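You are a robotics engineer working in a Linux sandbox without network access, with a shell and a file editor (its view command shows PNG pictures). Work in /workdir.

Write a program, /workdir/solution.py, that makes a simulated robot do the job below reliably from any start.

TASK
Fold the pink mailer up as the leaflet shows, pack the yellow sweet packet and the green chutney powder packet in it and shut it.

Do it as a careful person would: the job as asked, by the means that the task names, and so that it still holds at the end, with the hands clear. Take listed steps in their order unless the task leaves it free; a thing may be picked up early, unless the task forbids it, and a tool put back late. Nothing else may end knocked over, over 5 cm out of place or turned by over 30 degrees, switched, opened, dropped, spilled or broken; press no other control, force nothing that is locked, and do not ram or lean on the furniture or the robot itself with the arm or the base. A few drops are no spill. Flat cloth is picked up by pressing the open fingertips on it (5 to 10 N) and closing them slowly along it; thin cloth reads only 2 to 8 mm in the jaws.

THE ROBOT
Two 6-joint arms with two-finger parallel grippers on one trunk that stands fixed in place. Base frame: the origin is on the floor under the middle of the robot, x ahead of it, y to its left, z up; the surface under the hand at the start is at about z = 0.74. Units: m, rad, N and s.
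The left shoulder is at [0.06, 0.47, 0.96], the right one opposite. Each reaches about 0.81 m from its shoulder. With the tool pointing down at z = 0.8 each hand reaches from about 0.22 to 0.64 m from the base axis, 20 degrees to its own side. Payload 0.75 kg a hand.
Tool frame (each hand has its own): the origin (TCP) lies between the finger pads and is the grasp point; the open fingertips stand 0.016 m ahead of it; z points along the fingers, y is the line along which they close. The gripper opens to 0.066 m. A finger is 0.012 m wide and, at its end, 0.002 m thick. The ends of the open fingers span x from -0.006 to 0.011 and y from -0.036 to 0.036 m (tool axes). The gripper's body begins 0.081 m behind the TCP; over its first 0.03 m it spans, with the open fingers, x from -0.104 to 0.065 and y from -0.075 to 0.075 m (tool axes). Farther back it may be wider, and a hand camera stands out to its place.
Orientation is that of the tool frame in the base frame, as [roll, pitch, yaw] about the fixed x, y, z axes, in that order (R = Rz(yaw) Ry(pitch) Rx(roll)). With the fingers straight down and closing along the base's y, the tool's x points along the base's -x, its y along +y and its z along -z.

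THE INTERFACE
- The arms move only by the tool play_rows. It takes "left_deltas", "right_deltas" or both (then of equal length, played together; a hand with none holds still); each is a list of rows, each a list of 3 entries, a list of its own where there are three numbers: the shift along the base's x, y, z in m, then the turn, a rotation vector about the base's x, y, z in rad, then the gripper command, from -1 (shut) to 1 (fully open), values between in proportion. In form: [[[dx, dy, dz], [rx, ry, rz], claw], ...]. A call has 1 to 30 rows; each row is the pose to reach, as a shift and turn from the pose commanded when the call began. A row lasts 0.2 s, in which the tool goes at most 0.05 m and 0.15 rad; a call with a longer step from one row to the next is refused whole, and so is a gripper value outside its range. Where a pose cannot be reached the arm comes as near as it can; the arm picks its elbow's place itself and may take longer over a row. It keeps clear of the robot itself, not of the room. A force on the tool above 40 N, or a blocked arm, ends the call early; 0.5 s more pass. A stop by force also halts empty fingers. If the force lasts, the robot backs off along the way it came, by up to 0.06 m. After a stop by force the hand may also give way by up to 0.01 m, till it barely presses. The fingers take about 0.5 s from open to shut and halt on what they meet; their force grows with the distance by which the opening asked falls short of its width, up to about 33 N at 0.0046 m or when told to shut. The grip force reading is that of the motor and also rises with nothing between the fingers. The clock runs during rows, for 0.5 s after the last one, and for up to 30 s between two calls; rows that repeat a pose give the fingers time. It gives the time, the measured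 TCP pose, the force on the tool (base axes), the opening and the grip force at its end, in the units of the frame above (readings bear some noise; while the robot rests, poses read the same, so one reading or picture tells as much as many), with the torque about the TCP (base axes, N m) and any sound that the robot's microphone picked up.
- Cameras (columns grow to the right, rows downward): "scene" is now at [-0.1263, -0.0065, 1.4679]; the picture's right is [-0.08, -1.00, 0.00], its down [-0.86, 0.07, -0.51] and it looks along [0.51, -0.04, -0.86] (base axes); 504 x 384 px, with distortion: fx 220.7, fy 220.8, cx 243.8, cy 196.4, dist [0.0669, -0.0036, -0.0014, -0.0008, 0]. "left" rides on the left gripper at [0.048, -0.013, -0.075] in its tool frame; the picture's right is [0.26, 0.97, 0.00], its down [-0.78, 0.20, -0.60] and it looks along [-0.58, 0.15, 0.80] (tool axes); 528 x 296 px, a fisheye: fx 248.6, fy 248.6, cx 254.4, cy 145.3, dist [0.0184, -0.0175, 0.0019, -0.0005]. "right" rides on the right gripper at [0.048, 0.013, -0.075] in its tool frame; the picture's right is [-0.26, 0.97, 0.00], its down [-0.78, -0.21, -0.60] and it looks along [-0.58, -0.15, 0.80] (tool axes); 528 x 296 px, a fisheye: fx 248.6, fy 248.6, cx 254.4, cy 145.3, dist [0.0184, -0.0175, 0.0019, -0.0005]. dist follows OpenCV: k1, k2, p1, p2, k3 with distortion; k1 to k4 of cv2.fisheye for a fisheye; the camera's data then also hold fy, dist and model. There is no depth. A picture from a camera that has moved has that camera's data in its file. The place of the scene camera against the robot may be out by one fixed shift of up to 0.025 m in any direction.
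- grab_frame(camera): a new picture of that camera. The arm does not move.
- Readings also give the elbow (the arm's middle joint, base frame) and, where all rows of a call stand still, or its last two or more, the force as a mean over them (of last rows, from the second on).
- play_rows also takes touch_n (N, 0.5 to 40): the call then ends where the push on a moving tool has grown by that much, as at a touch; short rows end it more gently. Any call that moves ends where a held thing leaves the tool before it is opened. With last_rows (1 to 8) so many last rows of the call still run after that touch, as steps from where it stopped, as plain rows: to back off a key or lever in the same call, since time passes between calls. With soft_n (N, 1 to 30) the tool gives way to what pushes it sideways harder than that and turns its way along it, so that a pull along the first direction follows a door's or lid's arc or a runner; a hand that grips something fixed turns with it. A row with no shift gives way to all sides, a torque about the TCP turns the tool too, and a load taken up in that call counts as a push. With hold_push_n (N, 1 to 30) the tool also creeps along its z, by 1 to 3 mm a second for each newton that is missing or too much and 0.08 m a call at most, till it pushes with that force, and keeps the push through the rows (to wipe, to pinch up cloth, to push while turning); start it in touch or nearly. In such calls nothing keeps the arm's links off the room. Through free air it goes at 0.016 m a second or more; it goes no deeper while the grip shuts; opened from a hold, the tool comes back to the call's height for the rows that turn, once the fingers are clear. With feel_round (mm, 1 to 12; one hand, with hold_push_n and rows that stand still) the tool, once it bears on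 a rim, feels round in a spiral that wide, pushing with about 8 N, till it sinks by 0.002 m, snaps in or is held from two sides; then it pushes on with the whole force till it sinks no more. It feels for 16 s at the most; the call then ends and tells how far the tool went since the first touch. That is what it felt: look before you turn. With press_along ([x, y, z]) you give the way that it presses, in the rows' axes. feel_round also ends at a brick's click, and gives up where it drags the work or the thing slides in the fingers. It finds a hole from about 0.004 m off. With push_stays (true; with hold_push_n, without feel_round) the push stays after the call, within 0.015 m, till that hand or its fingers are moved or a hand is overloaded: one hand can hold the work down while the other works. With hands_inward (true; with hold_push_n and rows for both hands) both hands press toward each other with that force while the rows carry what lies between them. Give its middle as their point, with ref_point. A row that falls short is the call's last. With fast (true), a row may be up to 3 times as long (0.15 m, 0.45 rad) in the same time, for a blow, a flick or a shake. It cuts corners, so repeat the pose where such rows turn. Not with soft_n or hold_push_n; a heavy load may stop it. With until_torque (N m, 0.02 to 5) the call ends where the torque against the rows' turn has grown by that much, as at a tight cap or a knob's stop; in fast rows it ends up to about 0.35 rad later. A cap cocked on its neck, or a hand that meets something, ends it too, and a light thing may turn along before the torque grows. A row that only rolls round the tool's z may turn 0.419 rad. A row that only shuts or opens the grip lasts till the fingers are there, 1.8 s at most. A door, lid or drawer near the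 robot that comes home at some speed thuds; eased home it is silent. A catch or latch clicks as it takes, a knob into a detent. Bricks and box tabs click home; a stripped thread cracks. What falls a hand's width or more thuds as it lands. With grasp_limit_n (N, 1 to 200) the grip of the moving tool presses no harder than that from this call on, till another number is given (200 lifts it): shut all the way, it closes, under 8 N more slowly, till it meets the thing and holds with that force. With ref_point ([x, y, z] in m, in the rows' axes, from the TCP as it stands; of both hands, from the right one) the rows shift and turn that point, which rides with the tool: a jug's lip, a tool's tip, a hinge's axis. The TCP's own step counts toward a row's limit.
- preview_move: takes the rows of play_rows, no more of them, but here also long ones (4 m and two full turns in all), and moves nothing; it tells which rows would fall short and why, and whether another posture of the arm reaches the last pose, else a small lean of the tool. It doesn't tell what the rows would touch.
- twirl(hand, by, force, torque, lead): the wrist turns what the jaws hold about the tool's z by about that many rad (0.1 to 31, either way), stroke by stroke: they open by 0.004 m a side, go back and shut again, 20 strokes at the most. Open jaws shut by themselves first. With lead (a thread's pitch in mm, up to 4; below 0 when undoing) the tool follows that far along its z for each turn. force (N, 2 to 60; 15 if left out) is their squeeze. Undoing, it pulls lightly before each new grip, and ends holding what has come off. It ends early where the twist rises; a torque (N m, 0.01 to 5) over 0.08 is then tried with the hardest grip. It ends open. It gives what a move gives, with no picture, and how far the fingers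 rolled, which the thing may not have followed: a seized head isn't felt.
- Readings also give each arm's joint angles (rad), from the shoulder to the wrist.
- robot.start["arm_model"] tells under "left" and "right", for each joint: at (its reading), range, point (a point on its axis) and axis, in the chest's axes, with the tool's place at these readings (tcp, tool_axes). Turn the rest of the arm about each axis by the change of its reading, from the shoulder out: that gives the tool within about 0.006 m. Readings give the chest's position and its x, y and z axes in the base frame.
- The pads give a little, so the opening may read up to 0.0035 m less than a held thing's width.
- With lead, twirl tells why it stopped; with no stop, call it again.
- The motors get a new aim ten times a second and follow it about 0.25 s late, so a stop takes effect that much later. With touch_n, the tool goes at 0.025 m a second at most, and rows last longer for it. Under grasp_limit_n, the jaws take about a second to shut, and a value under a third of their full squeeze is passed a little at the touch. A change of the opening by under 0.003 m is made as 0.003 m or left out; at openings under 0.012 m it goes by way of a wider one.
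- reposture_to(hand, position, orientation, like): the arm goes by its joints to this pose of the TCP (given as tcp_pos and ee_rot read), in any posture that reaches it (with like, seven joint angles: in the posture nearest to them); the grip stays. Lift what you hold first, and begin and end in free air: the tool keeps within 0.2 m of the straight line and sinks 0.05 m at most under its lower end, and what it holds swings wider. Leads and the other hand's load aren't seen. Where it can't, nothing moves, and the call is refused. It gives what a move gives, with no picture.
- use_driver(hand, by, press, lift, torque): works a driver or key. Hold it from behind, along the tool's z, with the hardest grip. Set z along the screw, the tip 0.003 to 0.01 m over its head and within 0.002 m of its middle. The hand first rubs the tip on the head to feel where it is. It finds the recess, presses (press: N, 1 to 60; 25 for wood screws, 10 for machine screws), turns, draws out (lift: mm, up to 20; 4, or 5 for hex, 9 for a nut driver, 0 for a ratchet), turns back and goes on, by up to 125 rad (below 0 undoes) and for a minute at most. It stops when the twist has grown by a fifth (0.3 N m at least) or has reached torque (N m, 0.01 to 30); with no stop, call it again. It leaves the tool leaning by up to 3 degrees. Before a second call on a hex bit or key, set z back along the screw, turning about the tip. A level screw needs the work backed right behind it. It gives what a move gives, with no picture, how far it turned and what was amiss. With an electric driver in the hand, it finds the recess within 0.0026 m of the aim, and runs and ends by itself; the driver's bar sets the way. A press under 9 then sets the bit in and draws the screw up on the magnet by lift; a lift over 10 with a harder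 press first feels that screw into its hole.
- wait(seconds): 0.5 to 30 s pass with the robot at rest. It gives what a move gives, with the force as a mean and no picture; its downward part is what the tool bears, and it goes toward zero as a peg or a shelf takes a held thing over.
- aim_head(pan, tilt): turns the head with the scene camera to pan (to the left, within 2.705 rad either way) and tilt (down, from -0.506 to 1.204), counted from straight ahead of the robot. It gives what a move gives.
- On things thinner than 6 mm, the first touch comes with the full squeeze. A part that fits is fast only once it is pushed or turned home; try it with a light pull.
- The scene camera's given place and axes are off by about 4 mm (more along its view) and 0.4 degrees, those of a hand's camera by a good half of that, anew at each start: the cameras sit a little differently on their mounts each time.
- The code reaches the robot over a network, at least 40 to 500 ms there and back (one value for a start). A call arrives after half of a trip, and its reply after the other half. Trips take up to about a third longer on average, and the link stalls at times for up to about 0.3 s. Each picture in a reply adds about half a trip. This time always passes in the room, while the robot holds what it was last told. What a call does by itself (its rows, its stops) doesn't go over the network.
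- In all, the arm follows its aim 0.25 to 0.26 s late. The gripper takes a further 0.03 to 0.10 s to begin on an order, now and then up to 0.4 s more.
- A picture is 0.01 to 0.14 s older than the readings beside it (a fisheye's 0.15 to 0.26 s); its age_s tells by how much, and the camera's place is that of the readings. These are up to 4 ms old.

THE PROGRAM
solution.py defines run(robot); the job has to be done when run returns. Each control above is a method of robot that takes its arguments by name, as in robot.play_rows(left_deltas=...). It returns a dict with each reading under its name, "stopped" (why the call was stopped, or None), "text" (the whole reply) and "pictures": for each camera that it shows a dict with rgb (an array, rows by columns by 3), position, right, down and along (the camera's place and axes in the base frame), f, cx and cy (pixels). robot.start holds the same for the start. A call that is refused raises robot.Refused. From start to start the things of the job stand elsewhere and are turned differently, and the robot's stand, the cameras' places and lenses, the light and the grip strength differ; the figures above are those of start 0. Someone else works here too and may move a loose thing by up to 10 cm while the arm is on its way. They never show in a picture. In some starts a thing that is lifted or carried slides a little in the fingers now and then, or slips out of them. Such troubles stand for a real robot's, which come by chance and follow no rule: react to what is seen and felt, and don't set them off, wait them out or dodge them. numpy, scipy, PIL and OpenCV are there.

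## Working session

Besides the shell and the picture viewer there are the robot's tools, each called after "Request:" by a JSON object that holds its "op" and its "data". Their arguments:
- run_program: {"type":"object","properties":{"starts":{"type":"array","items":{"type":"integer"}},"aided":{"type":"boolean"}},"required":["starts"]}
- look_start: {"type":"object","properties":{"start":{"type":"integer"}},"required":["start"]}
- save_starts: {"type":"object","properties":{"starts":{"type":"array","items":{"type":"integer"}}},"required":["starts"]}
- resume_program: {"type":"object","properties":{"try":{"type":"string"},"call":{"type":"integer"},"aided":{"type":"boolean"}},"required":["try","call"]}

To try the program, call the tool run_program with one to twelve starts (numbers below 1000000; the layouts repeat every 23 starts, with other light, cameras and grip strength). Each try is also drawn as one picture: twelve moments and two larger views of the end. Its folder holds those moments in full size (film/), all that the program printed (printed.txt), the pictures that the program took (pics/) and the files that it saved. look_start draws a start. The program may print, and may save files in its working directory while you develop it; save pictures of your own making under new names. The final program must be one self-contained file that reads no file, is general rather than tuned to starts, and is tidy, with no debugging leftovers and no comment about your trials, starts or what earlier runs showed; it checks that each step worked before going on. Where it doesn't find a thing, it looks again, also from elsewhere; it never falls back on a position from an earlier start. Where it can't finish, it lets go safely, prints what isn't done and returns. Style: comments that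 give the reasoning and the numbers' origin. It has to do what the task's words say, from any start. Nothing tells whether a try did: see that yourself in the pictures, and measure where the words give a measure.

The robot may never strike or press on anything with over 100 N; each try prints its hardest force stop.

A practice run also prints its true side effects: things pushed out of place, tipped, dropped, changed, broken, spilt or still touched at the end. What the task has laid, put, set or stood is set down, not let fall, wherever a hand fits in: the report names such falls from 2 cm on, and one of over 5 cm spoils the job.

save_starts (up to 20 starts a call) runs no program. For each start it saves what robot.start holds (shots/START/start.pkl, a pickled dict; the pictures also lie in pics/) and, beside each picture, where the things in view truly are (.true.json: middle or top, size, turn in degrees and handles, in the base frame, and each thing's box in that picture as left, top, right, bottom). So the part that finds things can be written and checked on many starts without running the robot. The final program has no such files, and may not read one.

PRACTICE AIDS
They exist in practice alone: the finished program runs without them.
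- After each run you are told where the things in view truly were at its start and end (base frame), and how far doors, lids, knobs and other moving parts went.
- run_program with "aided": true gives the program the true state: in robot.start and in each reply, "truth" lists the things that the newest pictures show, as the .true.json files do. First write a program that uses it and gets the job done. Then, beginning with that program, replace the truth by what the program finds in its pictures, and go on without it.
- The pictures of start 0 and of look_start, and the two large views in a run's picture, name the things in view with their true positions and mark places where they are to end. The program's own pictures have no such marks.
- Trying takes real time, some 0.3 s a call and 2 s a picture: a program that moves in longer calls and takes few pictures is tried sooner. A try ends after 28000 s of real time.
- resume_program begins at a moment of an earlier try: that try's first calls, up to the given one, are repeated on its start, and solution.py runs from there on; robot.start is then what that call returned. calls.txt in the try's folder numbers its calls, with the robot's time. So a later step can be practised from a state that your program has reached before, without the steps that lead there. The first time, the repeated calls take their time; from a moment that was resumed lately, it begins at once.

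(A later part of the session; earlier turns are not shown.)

```bash
cd /workdir && wc -l src/*.py && cat mk2 && cat src/a_geo.py src/b_arm.py
```

```text
  108 src/a_geo.py
  249 src/b_arm.py
   71 src/c_net.py
  185 src/d_see.py
   70 src/e_eyes.py
  139 src/f_job.py
   99 src/g_setup.py
  119 src/h_packets.py
  239 src/i_body.py
   93 src/j_lid.py
   42 src/k_run.py
  128 src/z_dev.py
    1 src/zz.py
 1543 total
#!/bin/bash
cd /workdir; f=""; for a in "$@"; do f="$f src/$a.py"; done; cat src/[a-m]_*.py $f > solution.py; python3 -m py_compile solution.py
cat src/[a-m]_*.py > dev/sol.py
"""Fold a flat roll-end mailer with two hands, pack two packets in it and shut it.

Lengths are in mm, forces in N, joint angles in rad and all other angles in degrees.
The world frame is the robot's base frame, raised to the table top. The mailer's frame has its
origin under the middle of the bottom panel: u toward the lid, v to the left, w up.
A side `s` is +1 for left and -1 for right, for the hands and for the card alike.
"""
import re
from collections import namedtuple
from functools import cached_property

import cv2
import numpy as np
from scipy.ndimage import map_coordinates
from scipy.optimize import least_squares
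from scipy.spatial import cKDTree
from scipy.spatial.transform import Rotation

SIDES = (1, -1)
HAND = {1: "left", -1: "right"}
U, V, UP = np.eye(3)
ZERO = np.zeros(3)
TABLE_HEIGHT = 740


class Setback(Exception):
    """A step went wrong, but may be tried again."""


class GiveUp(Exception):
    """The job cannot be finished."""


# ------------------------------------------------------------------------------------ geometry

class Pose:
    """A rigid transform. Calling it maps points; `@` chains two."""

    def __init__(self, R=np.eye(3), p=ZERO):
        self.R, self.p = R, np.asarray(p, float)

    def __call__(self, points):
        return np.asarray(points, float) @ self.R.T + self.p

    def __matmul__(self, other):
        return Pose(self.R @ other.R, self(other.p))

    def inverse(self):
        return Pose(self.R.T, -self.p @ self.R)


def cos(degrees):
    return np.cos(np.radians(degrees))


def sin(degrees):
    return np.sin(np.radians(degrees))


def angle_of(x, y):
    return np.degrees(np.arctan2(y, x))


def norm(vector):
    return np.linalg.norm(vector, axis=-1)


def from_rotvec(vector):
    return cv2.Rodrigues(np.array(vector, float))[0]


def to_rotvec(R):
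    return Rotation.from_matrix(R).as_rotvec()


def turn(axis, degrees):
    return from_rotvec(np.radians(degrees) * axis)


def nudge(six):
    """The pose for three shifts and a rotation vector."""
    return Pose(from_rotvec(six[3:]), six[:3])


def on_table(place):
    """The frame of a thing that lies on the table at (x, y, yaw)."""
    return Pose(turn(UP, place[2]), [place[0], place[1], 0])


def from_base(position):
    return 1000 * np.array(position) - TABLE_HEIGHT * UP


def grid(xs, ys, z):
    return np.stack(np.meshgrid(xs, ys, float(z), indexing="ij"), axis=-1)[:, :, 0]


def rectangle(u0, u1, v0, v1):
    return [(u0, v0), (u1, v0), (u1, v1), (u0, v1)]


def rim(corners, step):
    """Points at most `step` apart round a polygon, in the plane w = 0."""
    corners = np.column_stack([corners, np.zeros(len(corners))])
    sides = zip(corners, np.roll(corners, -1, axis=0))
    return np.vstack([np.linspace(a, b, int(norm(b - a) / step) + 1, endpoint=False) for a, b in sides])


# ------------------------------------------------------------------------------------ the arms

# Links, from the robot's arm model: upper arm (along, across), forearm, wrist to TCP.
UPPER, UPPER_OFFSET, FOREARM, WRIST = 300, 59.5, 300, 199.7
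FINGERTIP = 16  # ahead of the TCP
OPEN = 66

# The joints are soft and sticky. These figures were fitted to ordered and read joint angles;
# with them a free hand comes to rest within about 1 mm of its aim.
STIFFNESS = 1000 * np.array([43, 265, 227, 78, 37, 10.4])  # N mm per rad
STICTION = np.array([4.9, 1.9, 6.5, 2, 1.8, 4.1]) / 1e3  # rad that a joint stays behind
SHOULDER_STICTION = 22.5e-6  # more of it, per mm of lever of the hand's weight
SAG = np.array([0, 53.6, 34, 95, 41, 0]) / 1e6  # rad per mm of lever of the hand's weight
SHOULDER_SAG = 0.0054  # rad, under the arm's own weight

Goal = namedtuple("Goal", "pose gap force rows")


def shoulder(s):
    return from_base([0.06, 0.47 * s, 0.96])


def forward(s, q):
    """The TCP's pose for six joint angles, with each joint's axis and a point on it."""
    waist = from_rotvec(-s * q[0] * UP)
    elbow = shoulder(s) + waist @ from_rotvec(q[1] * V) @ [UPPER_OFFSET, 0, UPPER]
    forearm = waist @ from_rotvec((q[1] + q[2]) * V) @ from_rotvec(-s * q[3] * UP)
    wrist = elbow + FOREARM * forearm[:, 2]
    R = forearm @ from_rotvec(q[4] * V) @ from_rotvec(-s * q[5] * UP)
    axes = [-s * UP, waist[:, 1], waist[:, 1], -s * forearm[:, 2], forearm[:, 1], -s * R[:, 2]]
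    pivots = [shoulder(s), shoulder(s), elbow, wrist, wrist, wrist]
    return Pose(R, wrist + WRIST * R[:, 2]), np.array(axes), np.array(pivots)


def inverse(s, pose):
    """The joint angles for a pose of the TCP, elbow up and wrist bent the usual way."""
    wrist = pose([0, 0, -WRIST]) - shoulder(s)
    upper, kink = np.hypot(UPPER, UPPER_OFFSET), np.arctan2(UPPER_OFFSET, UPPER)
    bend = np.arccos(np.clip((wrist @ wrist - upper**2 - FOREARM**2) / (2 * upper * FOREARM), -1, 1))
    heading = np.arctan2(wrist[1], wrist[0])
    pitch = (np.arctan2(norm(wrist[:2]), wrist[2])
             - np.arctan2(FOREARM * np.sin(bend), upper + FOREARM * np.cos(bend)))
    R = (from_rotvec(heading * UP) @ from_rotvec((pitch + bend) * V)).T @ pose.R
    return np.array([-s * heading, pitch - kink, bend + kink, -s * np.arctan2(R[1, 2], R[0, 2]),
                     np.arccos(np.clip(R[2, 2], -1, 1)), -s * np.arctan2(R[2, 1], -R[2, 0])])


def lean(s, tilt, back=0, roll=0):
    """A tool that points down, its wrist leaning to its own side by `tilt` and toward the lid by `back`.

    `roll` turns the gripper's bulky side: 0 toward the lid, 90 to the other hand, 180 to the robot.
    """
    return turn(V, back) @ turn(U, -s * tilt) @ turn(UP, -s * roll) @ np.diag([-1.0, 1, -1])


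def swung(s, swing, tilt, roll):
    """A tool tilted to its own side and then swung round the upright, wrist toward the lid."""
    return turn(UP, -s * swing) @ lean(s, tilt, 0, roll)


def tip(point, R, gap=0, finger=0, force=ZERO, rows=1):
    """A goal that puts a fingertip (+1 or -1 along the tool's y, 0 for midway) at a point.

    `force` is what the tip is expected to exert there; `rows` the least number of rows to get there.
    """
    return Goal(Pose(R, point - R @ [0, finger * gap / 2, FINGERTIP]), gap, np.asarray(force, float), rows)


class Arm:
    """One arm: its calibration and the state of its soft joints."""

    # Spread of the unknowns: six joint zeros, then shift and turn of the arm's foot and of its camera.
    SPREAD = np.r_[[0.06] * 6, 12, 12, 4, 0.015, 0.015, 1e-4, [2.5] * 3, [0.004] * 3]

    def __init__(self, s):
        self.s = s
        self.errors = np.zeros(len(self.SPREAD))
        self.read = self.aim = self.ordered = None  # joints as read, joints as wanted, last pose sent
        self.gap = self.width = OPEN  # the opening as ordered and as read
        self.force = ZERO
        self.heading = np.zeros(6)  # which way each joint moved last
        self.trim = np.zeros(6)

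    def foot(self, errors):
        return Pose(p=shoulder(self.s)) @ nudge(errors[6:12]) @ Pose(p=-shoulder(self.s))

    def pose(self, q, errors=None):
        """Where the TCP truly is when the joints read q."""
        errors = self.errors if errors is None else errors
        return self.foot(errors) @ forward(self.s, q + errors[:6])[0]

    def camera(self, q, reported, errors):
        """Where the hand's camera truly is when it is reported at a pose."""
        return self.pose(q, errors) @ nudge(errors[12:]) @ forward(self.s, q)[0].inverse() @ reported

    def joints(self, pose):
        return inverse(self.s, self.foot(self.errors).inverse() @ pose) - self.errors[:6]

    def room(self, pose):
        """How far (rad) a pose is from the nearest joint limit, the stretched elbow or the straight wrist."""
        q = self.joints(pose)
        return min(1.2 - q[1], q[2] - 0.6, 2.95 - abs(q[3]), q[4] - 0.25, 2.15 - q[4], 3.0 - abs(q[5]))

    def order(self):
        """The pose to send so that the arm rests at its aim while it exerts its force."""
        tool, axes, pivots = forward(self.s, self.aim)
        weight_lever = np.cross(axes, tool([0, 0, -80]) - pivots)[:, 2]
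        torque = np.cross(axes, tool([0, 0, FINGERTIP]) - pivots) @ self.force
        q = self.aim + SAG * weight_lever + STICTION * self.heading + torque / STIFFNESS + self.trim
        q[1] += SHOULDER_SAG + SHOULDER_STICTION * abs(weight_lever[1]) * self.heading[1]
        return forward(self.s, q)[0]


class Hands:
    """Moves both hands through goals that are given in `frame`."""

    def __init__(self, robot):
        self.robot = robot
        self.arms = {s: Arm(s) for s in SIDES}
        self.frame = Pose()
        self.clicks = 0
        self.note(robot.start)
        for s in SIDES:
            self.relax(s)

    def note(self, reply):
        """Take over the readings of a reply."""
        self.clicks += sum(line.count("click") for line in reply["text"].splitlines() if line.startswith("heard"))
        for s, arm in self.arms.items():
            # Joint angles come rounded to 1 mrad, the TCP to 0.1 mm: the latter sharpens the former.
            q = np.delete(reply[HAND[s] + "_joint angles"], 2)
            tool, axes, pivots = forward(s, q)
            system = np.vstack([np.cross(axes, tool.p - pivots).T / 0.1, np.eye(6) / 0.0005])
            miss = np.r_[(from_base(reply[HAND[s] + "_tcp_pos"]) - tool.p) / 0.1, np.zeros(6)]
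            arm.read = q + np.linalg.lstsq(system, miss, rcond=None)[0]
            arm.width = 1000 * reply[HAND[s] + "_grip_width"]
        return reply

    def anchor(self, s, pose):
        """Order an absolute pose: rows are relative, and a stop loses their origin."""
        self.arms[s].ordered = pose
        self.note(self.robot.reposture_to(
            hand=HAND[s], position=((pose.p + TABLE_HEIGHT * UP) / 1000).tolist(),
            orientation=Rotation.from_matrix(pose.R).as_euler("xyz").tolist()))

    def relax(self, s):
        """Let a hand rest where it is."""
        arm = self.arms[s]
        arm.aim, arm.force, arm.heading, arm.trim = arm.read, ZERO, np.zeros(6), np.zeros(6)
        self.anchor(s, arm.order())

    def fingertip(self, s, finger=0):
        arm = self.arms[s]
        return (self.frame.inverse() @ arm.pose(arm.read))([0, finger * arm.width / 2, FINGERTIP])

    def here(self, s, shift=ZERO, force=ZERO, gap=None):
        """A goal at, or shifted from, the hand's present aim."""
        arm = self.arms[s]
        pose = Pose(p=shift) @ self.frame.inverse() @ arm.pose(arm.aim)
        return Goal(pose, arm.gap if gap is None else gap, force, 1)

    def move(self, paths, step=25, rest=1, by_joints=False, **options):
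        """Play lists of goals, one list a hand, in step with each other; `step` is the way per row."""
        rows = {s: [] for s in paths}
        for k in range(max(map(len, paths.values()))):
            goals = {s: path[min(k, len(path) - 1)] for s, path in paths.items()}
            ways = {s: self.way(self.arms[s], self.frame @ goal.pose, by_joints) for s, goal in goals.items()}
            count = max(self.rows_needed(self.arms[s], ways[s], goals[s], step) for s in goals)
            for s, goal in goals.items():
                arm = self.arms[s]
                for done in range(count):
                    q, share = ways[s]((done + 1) / count), 1 / (count - done)
                    arm.heading = np.clip(arm.heading + np.clip((q - arm.aim) / 0.001, -1, 1), -1, 1)
                    if arm.force.any() and not goal.force.any():
                        arm.trim = arm.trim * (1 - share)  # a trim found under load ends with the load
                    arm.aim = q
                    arm.force = arm.force + share * (self.frame.R @ goal.force - arm.force)
                    arm.gap += share * (goal.gap - arm.gap)
                    rows[s].append((arm.order(), arm.gap))
        self.play({s: own + own[-1:] * rest for s, own in rows.items()}, **options)

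    def fly(self, paths):
        """Move fast through free air, by joints, so that the wrist never has to flip."""
        self.move(paths, step=40, rest=0, by_joints=True)

    @staticmethod
    def way(arm, end, by_joints):
        """Joint angles as a function of the share of the way that is done."""
        q, start = arm.aim, arm.pose(arm.aim)
        if by_joints:
            return lambda share: q + share * (arm.joints(end) - q)
        swing = to_rotvec(end.R @ start.R.T)
        return lambda share: arm.joints(
            Pose(from_rotvec(share * swing) @ start.R, start.p + share * (end.p - start.p)))

    def rows_needed(self, arm, way, goal, step):
        """Enough rows to keep under the robot's 0.15 rad a row, and to change the force by 4 N at most."""
        joints = [way(share) for share in np.linspace(0, 1, 5)]
        poses = [arm.pose(q) for q in joints]
        needs = [goal.rows, norm(self.frame.R @ goal.force - arm.force) / 4,
                 4 * abs(np.diff(joints, axis=0)).max() / 0.15]
        for a, b in zip(poses, poses[1:]):
            needs += [4 * norm(b.p - a.p) / step, 4 * norm(to_rotvec(b.R @ a.R.T)) / (0.125 if step > 25 else 0.1)]
        return int(np.ceil(max(needs) - 1e-3))

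    def play(self, rows, **options):
        """Send rows of (pose, gap), 30 a call."""
        done, total = 0, len(next(iter(rows.values())))
        while done < total:
            deltas = {}
            for s, own in rows.items():
                origin, batch = self.arms[s].ordered, own[done:done + 30]
                deltas[HAND[s] + "_deltas"] = [
                    [((pose.p - origin.p) / 1000).tolist(), to_rotvec(pose.R @ origin.R.T).tolist(),
                     float(np.clip(2 * gap / OPEN - 1, -1, 1))] for pose, gap in batch]
                self.arms[s].ordered = batch[-1][0]
            reply = self.note(self.robot.play_rows(**deltas, **options))
            stop = re.search(r"stopped in row (\d+)", reply["text"])
            if stop and "left the tool" in reply["text"]:
                # The robot also says this when card slides between the fingers, so the move goes on.
                # Whoever carries a packet reads the opening afterwards.
                done = min(total, done + int(stop.group(1)))
                for s, own in rows.items():
                    self.anchor(s, own[done - 1][0])
            elif reply["stopped"] or "out of reach" in reply["text"]:
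                raise Setback(reply["stopped"] or "a pose is out of reach")
            else:
                done += 30

    def settle(self, *sides):
        """Trim the orders till the hands are within 1 mm of their aims."""
        for _ in range(4):
            rows = {}
            for s in sides:
                arm = self.arms[s]
                if norm(arm.pose(arm.read).p - arm.pose(arm.aim).p) > 1:
                    miss = np.where(abs(arm.aim - arm.read) > 0.001, arm.aim - arm.read, 0)
                    # A joint that has to turn back is also helped by the change of its heading.
                    arm.trim = np.clip(arm.trim + np.where(miss * arm.heading > 0, miss, miss / 2), -0.02, 0.02)
                    arm.heading = np.where(miss != 0, np.sign(miss), arm.heading / 2)
                    rows[s] = [(arm.order(), arm.gap)] * 2
            if not rows:
                return
            self.play(rows)

    def wait(self, seconds):
        self.note(self.robot.wait(seconds=seconds))
```

```bash
cd /workdir && cat src/c_net.py src/d_see.py
```

```text
# ------------------------------------------------------------------------------------ the mailer

# The blank, measured in rectified pictures of it. Creases lie in the middle of the card's thickness.
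CARD = 2.6
WALL_U, LID_U, FLAP_U = 56.5, 119.7, 229  # creases of the front and back walls, the lid, the flap
EAR_V, WING_V = 87.4, 79.5
SIDE_V, TOP_V, INNER_V, EDGE_V = 90.8, 153.8, 160.6, 220.3  # a side's three creases and its free edge

Panel = namedtuple("Panel", "parent outward crease corners")


def make_net():
    """Each panel with its parent, the way from its crease to its free edge, and that crease's distance."""
    net = {
        "bottom": Panel(None, None, 0, rectangle(-WALL_U, WALL_U, -SIDE_V, SIDE_V)),
        "front wall": Panel("bottom", -U, WALL_U, rectangle(-118.5, -WALL_U, -EAR_V, EAR_V)),
        "back wall": Panel("bottom", U, WALL_U, rectangle(WALL_U, LID_U, -EAR_V, EAR_V)),
        "lid": Panel("back wall", U, LID_U, rectangle(LID_U, FLAP_U, -WING_V, WING_V)),
        "flap": Panel("lid", U, FLAP_U, [(FLAP_U, -75), (267, -74.5), (279, -69), (285.5, -57),
                                         (285.5, 57), (279, 69), (267, 74.5), (FLAP_U, 75)]),
    }
    ear = np.array([(59.5, EAR_V), (117.5, EAR_V), (116.5, 112), (102, 138), (61, 138)])
    wing = [(121.5, WING_V), (127, 98), (138, 111), (151, 122), (167, 131), (185, 133.5), (203, 132.5),
            (222, WING_V)]
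    inner_wall = [(-53.5, INNER_V), (53.5, INNER_V), (51.5, EDGE_V), (-51.5, EDGE_V)]
    for s in SIDES:
        for name, parent, crease, corners in (
                ("front ear", "front wall", EAR_V, ear * [-1, 1]),
                ("back ear", "back wall", EAR_V, ear),
                ("outer wall", "bottom", SIDE_V, rectangle(-58, 58, SIDE_V, TOP_V)),
                ("wall top", sided(s, "outer wall"), TOP_V, rectangle(-56, 56, TOP_V, INNER_V)),
                ("inner wall", sided(s, "wall top"), INNER_V, inner_wall),
                ("wing", "lid", WING_V, wing)):
            net[sided(s, name)] = Panel(parent, s * V, crease, np.multiply(corners, [1, s]))
    return net


def sided(s, name):
    return f"{HAND[s]} {name}"


NET = make_net()
CREASES = list(NET)[1:]
RIMS = {name: rim(part.corners, 7) + CARD / 2 * UP for name, part in NET.items()}


def bend(name, angle):
    """What folding a panel up by an angle does to its points."""
    part = NET[name]
    crease = part.crease * part.outward + CARD / 2 * UP
    R = turn(np.array([part.outward[1], -part.outward[0], 0]), angle)
    return Pose(R, crease - R @ crease)


def panel(name, *angles):
    """The map from the flat blank to a folded panel, for the angles of the creases from the bottom out to it."""
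    return panel(NET[name].parent, *angles[:-1]) @ bend(name, angles[-1]) if angles else Pose()


def card_faces(place, angles):
    """All panels as (rim, half the thickness as a vector), in the world frame."""
    poses = {"bottom": on_table(place)}
    for name in CREASES:
        poses[name] = poses[NET[name].parent] @ bend(name, angles.get(name, 0))
    return [(pose(RIMS[name]), CARD / 2 * pose.R[:, 2]) for name, pose in poses.items()]


Packet = namedtuple("Packet", "colour length width height")
PACKETS = (Packet("yellow", 95, 52, 22), Packet("green", 85, 48, 18))


# ------------------------------------------------------------------------------------ seeing

TOP_CELLS = grid(np.arange(280, 800, 4), np.arange(-600, 600, 4), 0)


def reported_pose(picture):
    axes = np.column_stack([picture["right"], picture["down"], picture["along"]])
    return Pose(Rotation.from_matrix(axes).as_matrix(), from_base(picture["position"]))


def sample(image, pixels, order=0):
    return map_coordinates(image, [pixels[..., 1], pixels[..., 0]], order=order)


def grow(mask, pixels):
    """A mask widened, or for a negative number narrowed, by so many pixels."""
    disc = cv2.getStructuringElement(cv2.MORPH_ELLIPSE, (2 * abs(pixels) + 1,) * 2)
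    return (cv2.dilate if pixels > 0 else cv2.erode)(mask.astype(np.uint8), disc).astype(bool)


class View:
    """A picture sorted into colours, with its camera's pose and how far (mm, rad) that may be off."""

    def __init__(self, picture, pose, slack):
        self.picture, self.pose, self.slack = picture, pose, np.repeat(slack, 3)
        rgb = cv2.GaussianBlur(picture["rgb"].astype(np.float32) + 4, (0, 0), 0.8)
        red, green, blue = np.moveaxis(rgb / np.percentile(rgb, 90), 2, 0)
        # Log ratios hardly change with the light. Magenta: card 0.35, greys 0, wood -0.18.
        reddish, bluish = np.log(red / green), np.log(blue / green)
        magenta = reddish + bluish
        self.masks = {
            "pink": (magenta > 0.16) & (reddish > 0.1) & (red > 0.3),
            "yellow": (bluish < -0.75) & (reddish > 0) & (red > 0.3),
            "green": (reddish < -0.25) & (bluish < 0) & (green > 0.2),
            "wood": (magenta < 0.03) & (reddish > 0) & (-0.65 < bluish) & (bluish < -0.18) & (red > 0.45),
        }
        self.lit = green > 0.55  # the robot is black: an edge against it is no outline of the thing
        self.pinkness = red + blue - 1.9 * green  # linear and nil on wood, so blur does not move its edges

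    def project(self, points):
        x, y, z = np.moveaxis(self.pose.inverse()(points), -1, 0)
        k = self.picture["dist"]
        if self.picture["model"] == "fisheye":
            radius = np.hypot(x, y) + 1e-9
            theta = np.minimum(np.arctan2(radius, z), 1.6)
            a, b = np.array([x, y]) * theta * np.polyval([*k[3::-1], 1], theta**2) / radius
        else:
            x, y = np.clip([x / z, y / z], -2, 2)
            r2 = x * x + y * y
            scale = np.polyval([k[4], k[1], k[0], 1], r2)
            a = x * scale + 2 * k[2] * x * y + k[3] * (r2 + 2 * x * x)
            b = y * scale + 2 * k[3] * x * y + k[2] * (r2 + 2 * y * y)
        lens = self.picture
        return np.stack([lens["cx"] + lens["f"] * a, lens["cy"] + lens["fy"] * b], axis=-1)

    @cached_property
    def edges(self):
        """Where pink borders on a lit background: sub-pixel points and outward normals."""
        slopes = [cv2.Sobel(self.pinkness, cv2.CV_32F, *way) for way in ((1, 0), (0, 1))]
        steep = np.hypot(*slopes)
        rows, columns = np.nonzero(cv2.Canny(*[(1000 * g).astype(np.int16) for g in slopes], 200, 350, None, True))
        points = np.column_stack([columns, rows]).astype(float)
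        normals = -np.column_stack([g[rows, columns] for g in slopes]) / steep[rows, columns, None]
        before, at, after = (sample(steep, points + d * normals, 1) for d in (-1, 0, 1))
        peak = (before - after) / np.minimum(2 * (before - 2 * at + after), -1e-6)
        points += np.clip(peak, -1, 1)[:, None] * normals
        background = (self.lit | self.masks["wood"]) & ~self.masks["pink"]
        good = sample(self.masks["pink"], points - 2 * normals) & sample(background, points + 3 * normals)
        return points[good], normals[good]

    def draw(self, faces):
        """The area that faces cover, and their rims in pixels (of the side that the camera sees)."""
        area = np.zeros(self.lit.shape, np.uint8)
        rims = [self.project(points + np.sign((self.pose.p - points[0]) @ half) * half) for points, half in faces]
        for pixels in rims:
            cv2.fillPoly(area, [np.round(8 * pixels).astype(np.int32)], 1, shift=3)
        return area.astype(bool), rims

    def match(self, faces, reach):
        """Pair the faces' silhouette with edges up to `reach` mm away: indices, normals and gaps in pixels."""
        area, rims = self.draw(faces)
        pixels = np.vstack(rims)
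        along = np.vstack([np.roll(r, -1, axis=0) - np.roll(r, 1, axis=0) for r in rims])
        normals = along[:, ::-1] * [1, -1] / (norm(along)[:, None] + 1e-9)
        area = grow(grow(area, 2), -2)
        outward = sample(area, pixels - 2 * normals).astype(int) - sample(area, pixels + 2 * normals)
        shown = (pixels > 3).all(axis=1) & (pixels < np.array(area.shape[::-1]) - 4).all(axis=1)
        points, edge_normals = self.edges
        index = np.flatnonzero((outward != 0) & shown & (len(points) > 0))
        if not len(index):
            return index, np.zeros((0, 2)), np.zeros(0), np.zeros(0)
        pixels, normals = pixels[index], (normals * outward[:, None])[index]
        scale = self.picture["f"] / norm(np.vstack([p for p, _ in faces])[index] - self.pose.p)
        limit = reach * scale + 1.5
        weight = 1.5 * np.median(limit)  # of a difference in direction against one in place
        _, near = cKDTree(np.c_[points, weight * edge_normals]).query(np.c_[pixels, weight * normals])
        good = (norm(points[near] - pixels) < limit) & ((edge_normals[near] * normals).sum(axis=1) > 0.8)
        gaps = ((points[near] - pixels) * normals).sum(axis=1)
        # An edge is good to 0.4 px and the model to 1 mm; far ones count less, as likely mismatches.
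        trust = 1 / np.hypot(0.4, scale) / np.hypot(1, 3 * gaps / limit)**2
        return index[good], normals[good], gaps[good], trust[good]

    def misfit(self, faces):
        """Pixels that speak against the faces being there, and pixels that speak for it."""
        area, _ = self.draw(faces)
        seen = self.masks["pink"]
        _, patches = cv2.connectedComponents(seen.astype(np.uint8))
        joined = seen & np.isin(patches, np.unique(patches[grow(area, -2)]))
        against = (grow(area, -1) & self.masks["wood"]) | (joined & self.lit & ~grow(area, 1))
        return against.sum(), (area & seen).sum()

    def search_card(self, angles):
        """The place, to about 10 mm, at which most of the card falls on pink and least on wood."""
        score = cv2.GaussianBlur(self.masks["pink"].astype(np.float32) - self.masks["wood"], (0, 0), 1.5)
        points = np.vstack([0.8 * p + 0.2 * p.mean(axis=0) for p, _ in card_faces(ZERO, angles)])[::7]
        shifts = grid(np.arange(200, 500, 12), np.arange(-240, 241, 12), 0).reshape(-1, 3)
        yaws = np.arange(-60, 61, 5)
        scores = np.array([sample(score, self.project(points @ turn(UP, yaw).T + shifts[:, None])).sum(axis=1)
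                           for yaw in yaws])
        yaw, shift = np.unravel_index(scores.argmax(), scores.shape)
        return np.r_[shifts[shift, :2], yaws[yaw]]

    def find_packet(self, packet):
        """A packet's place and the share of it that shows."""
        colour, length, width, height = packet
        cells = grid(np.arange(150, 720, 2), np.arange(-540, 540, 2), 0)
        # Both the foot and the top of a box lie within its silhouette, which cuts the side faces off.
        seen = grow(grow(self.masks[colour], 2), -2)
        footprint = sample(seen, self.project(cells)) & sample(seen, self.project(cells + height * UP))
        outlines, _ = cv2.findContours(footprint.astype(np.uint8), cv2.RETR_EXTERNAL, cv2.CHAIN_APPROX_NONE)
        if not outlines:
            return None, 0
        columns, rows = max(outlines, key=cv2.contourArea)[:, 0].T
        middle, sides, yaw = cv2.minAreaRect(cells[rows, columns, :2].astype(np.float32))
        shown = (sides[0] + 2) * (sides[1] + 2) / (length * width)
        return np.r_[middle, yaw if sides[0] > sides[1] else yaw - 90], shown if shown > 0.2 else 0

    def bare_table(self):
        """Which of the `TOP_CELLS` are table top with nothing on it that stays there."""
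        top = grow(grow(sample(np.any(list(self.masks.values()), axis=0), self.project(TOP_CELLS)), 3), -3)
        xs, ys = TOP_CELLS[:, 0, 0], TOP_CELLS[0, :, 1]
        for s in SIDES:
            # Wooden things beyond a side edge can only lengthen a row, so the short rows give that edge.
            edge = np.percentile([np.max(s * ys[row], initial=0) for row in top[xs < 520]], 20)
            top[:, s * ys > edge] = False
        return np.logical_and.accumulate(top, axis=0)  # the pictures on the leaflet are pink too


def fit(views, model, guess, spread, reaches):
    """Fit the outline of `model(x)` to the views by iterated closest edges, letting the cameras give a little.

    Returns x, and the covariance of x followed by six terms a view (shift and turn of its camera).
    The views' poses are corrected in place.
    """
    n = len(guess)
    spread = np.concatenate([spread, *[view.slack for view in views]])
    change = np.zeros(len(spread))
    poses = [view.pose for view in views]
    for reach in reaches:
        x = guess + change[:n]
        faces = model(x)
        points = np.vstack([p for p, _ in faces])
        motion = np.zeros((len(points), 3, n))
        for i in range(n):
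            motion[:, :, i] = (np.vstack([p for p, _ in model(x + 0.1 * np.eye(n)[i])]) - points) / 0.1
        system, wanted = [np.diag(1 / spread)], [-change / spread]
        for k, view in enumerate(views):
            index, normals, gaps, trust = view.match(faces, reach)
            at = points[index]
            slope = np.column_stack([((view.project(at + d) - view.project(at)) * normals).sum(axis=1)
                                     for d in np.eye(3)])
            block = np.zeros((len(index), len(spread)))
            block[:, :n] = np.einsum("pi,pij->pj", slope, motion[index])
            block[:, n + 6 * k:n + 6 * k + 6] = -np.c_[slope, np.cross(at - view.pose.p, slope)]
            trust = trust / max(1, reach / 4)  # while the pairs are rough, the guess counts for more
            system.append(block * trust[:, None])
            wanted.append(gaps * trust)
        system = np.vstack(system)
        covariance = np.linalg.inv(system.T @ system)
        change += covariance @ (system.T @ np.concatenate(wanted))
        for view, pose, own in zip(views, poses, change[n:].reshape(-1, 6)):
            view.pose = Pose(from_rotvec(own[3:]) @ pose.R, pose.p + own[:3])
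    return guess + change[:n], covariance
```

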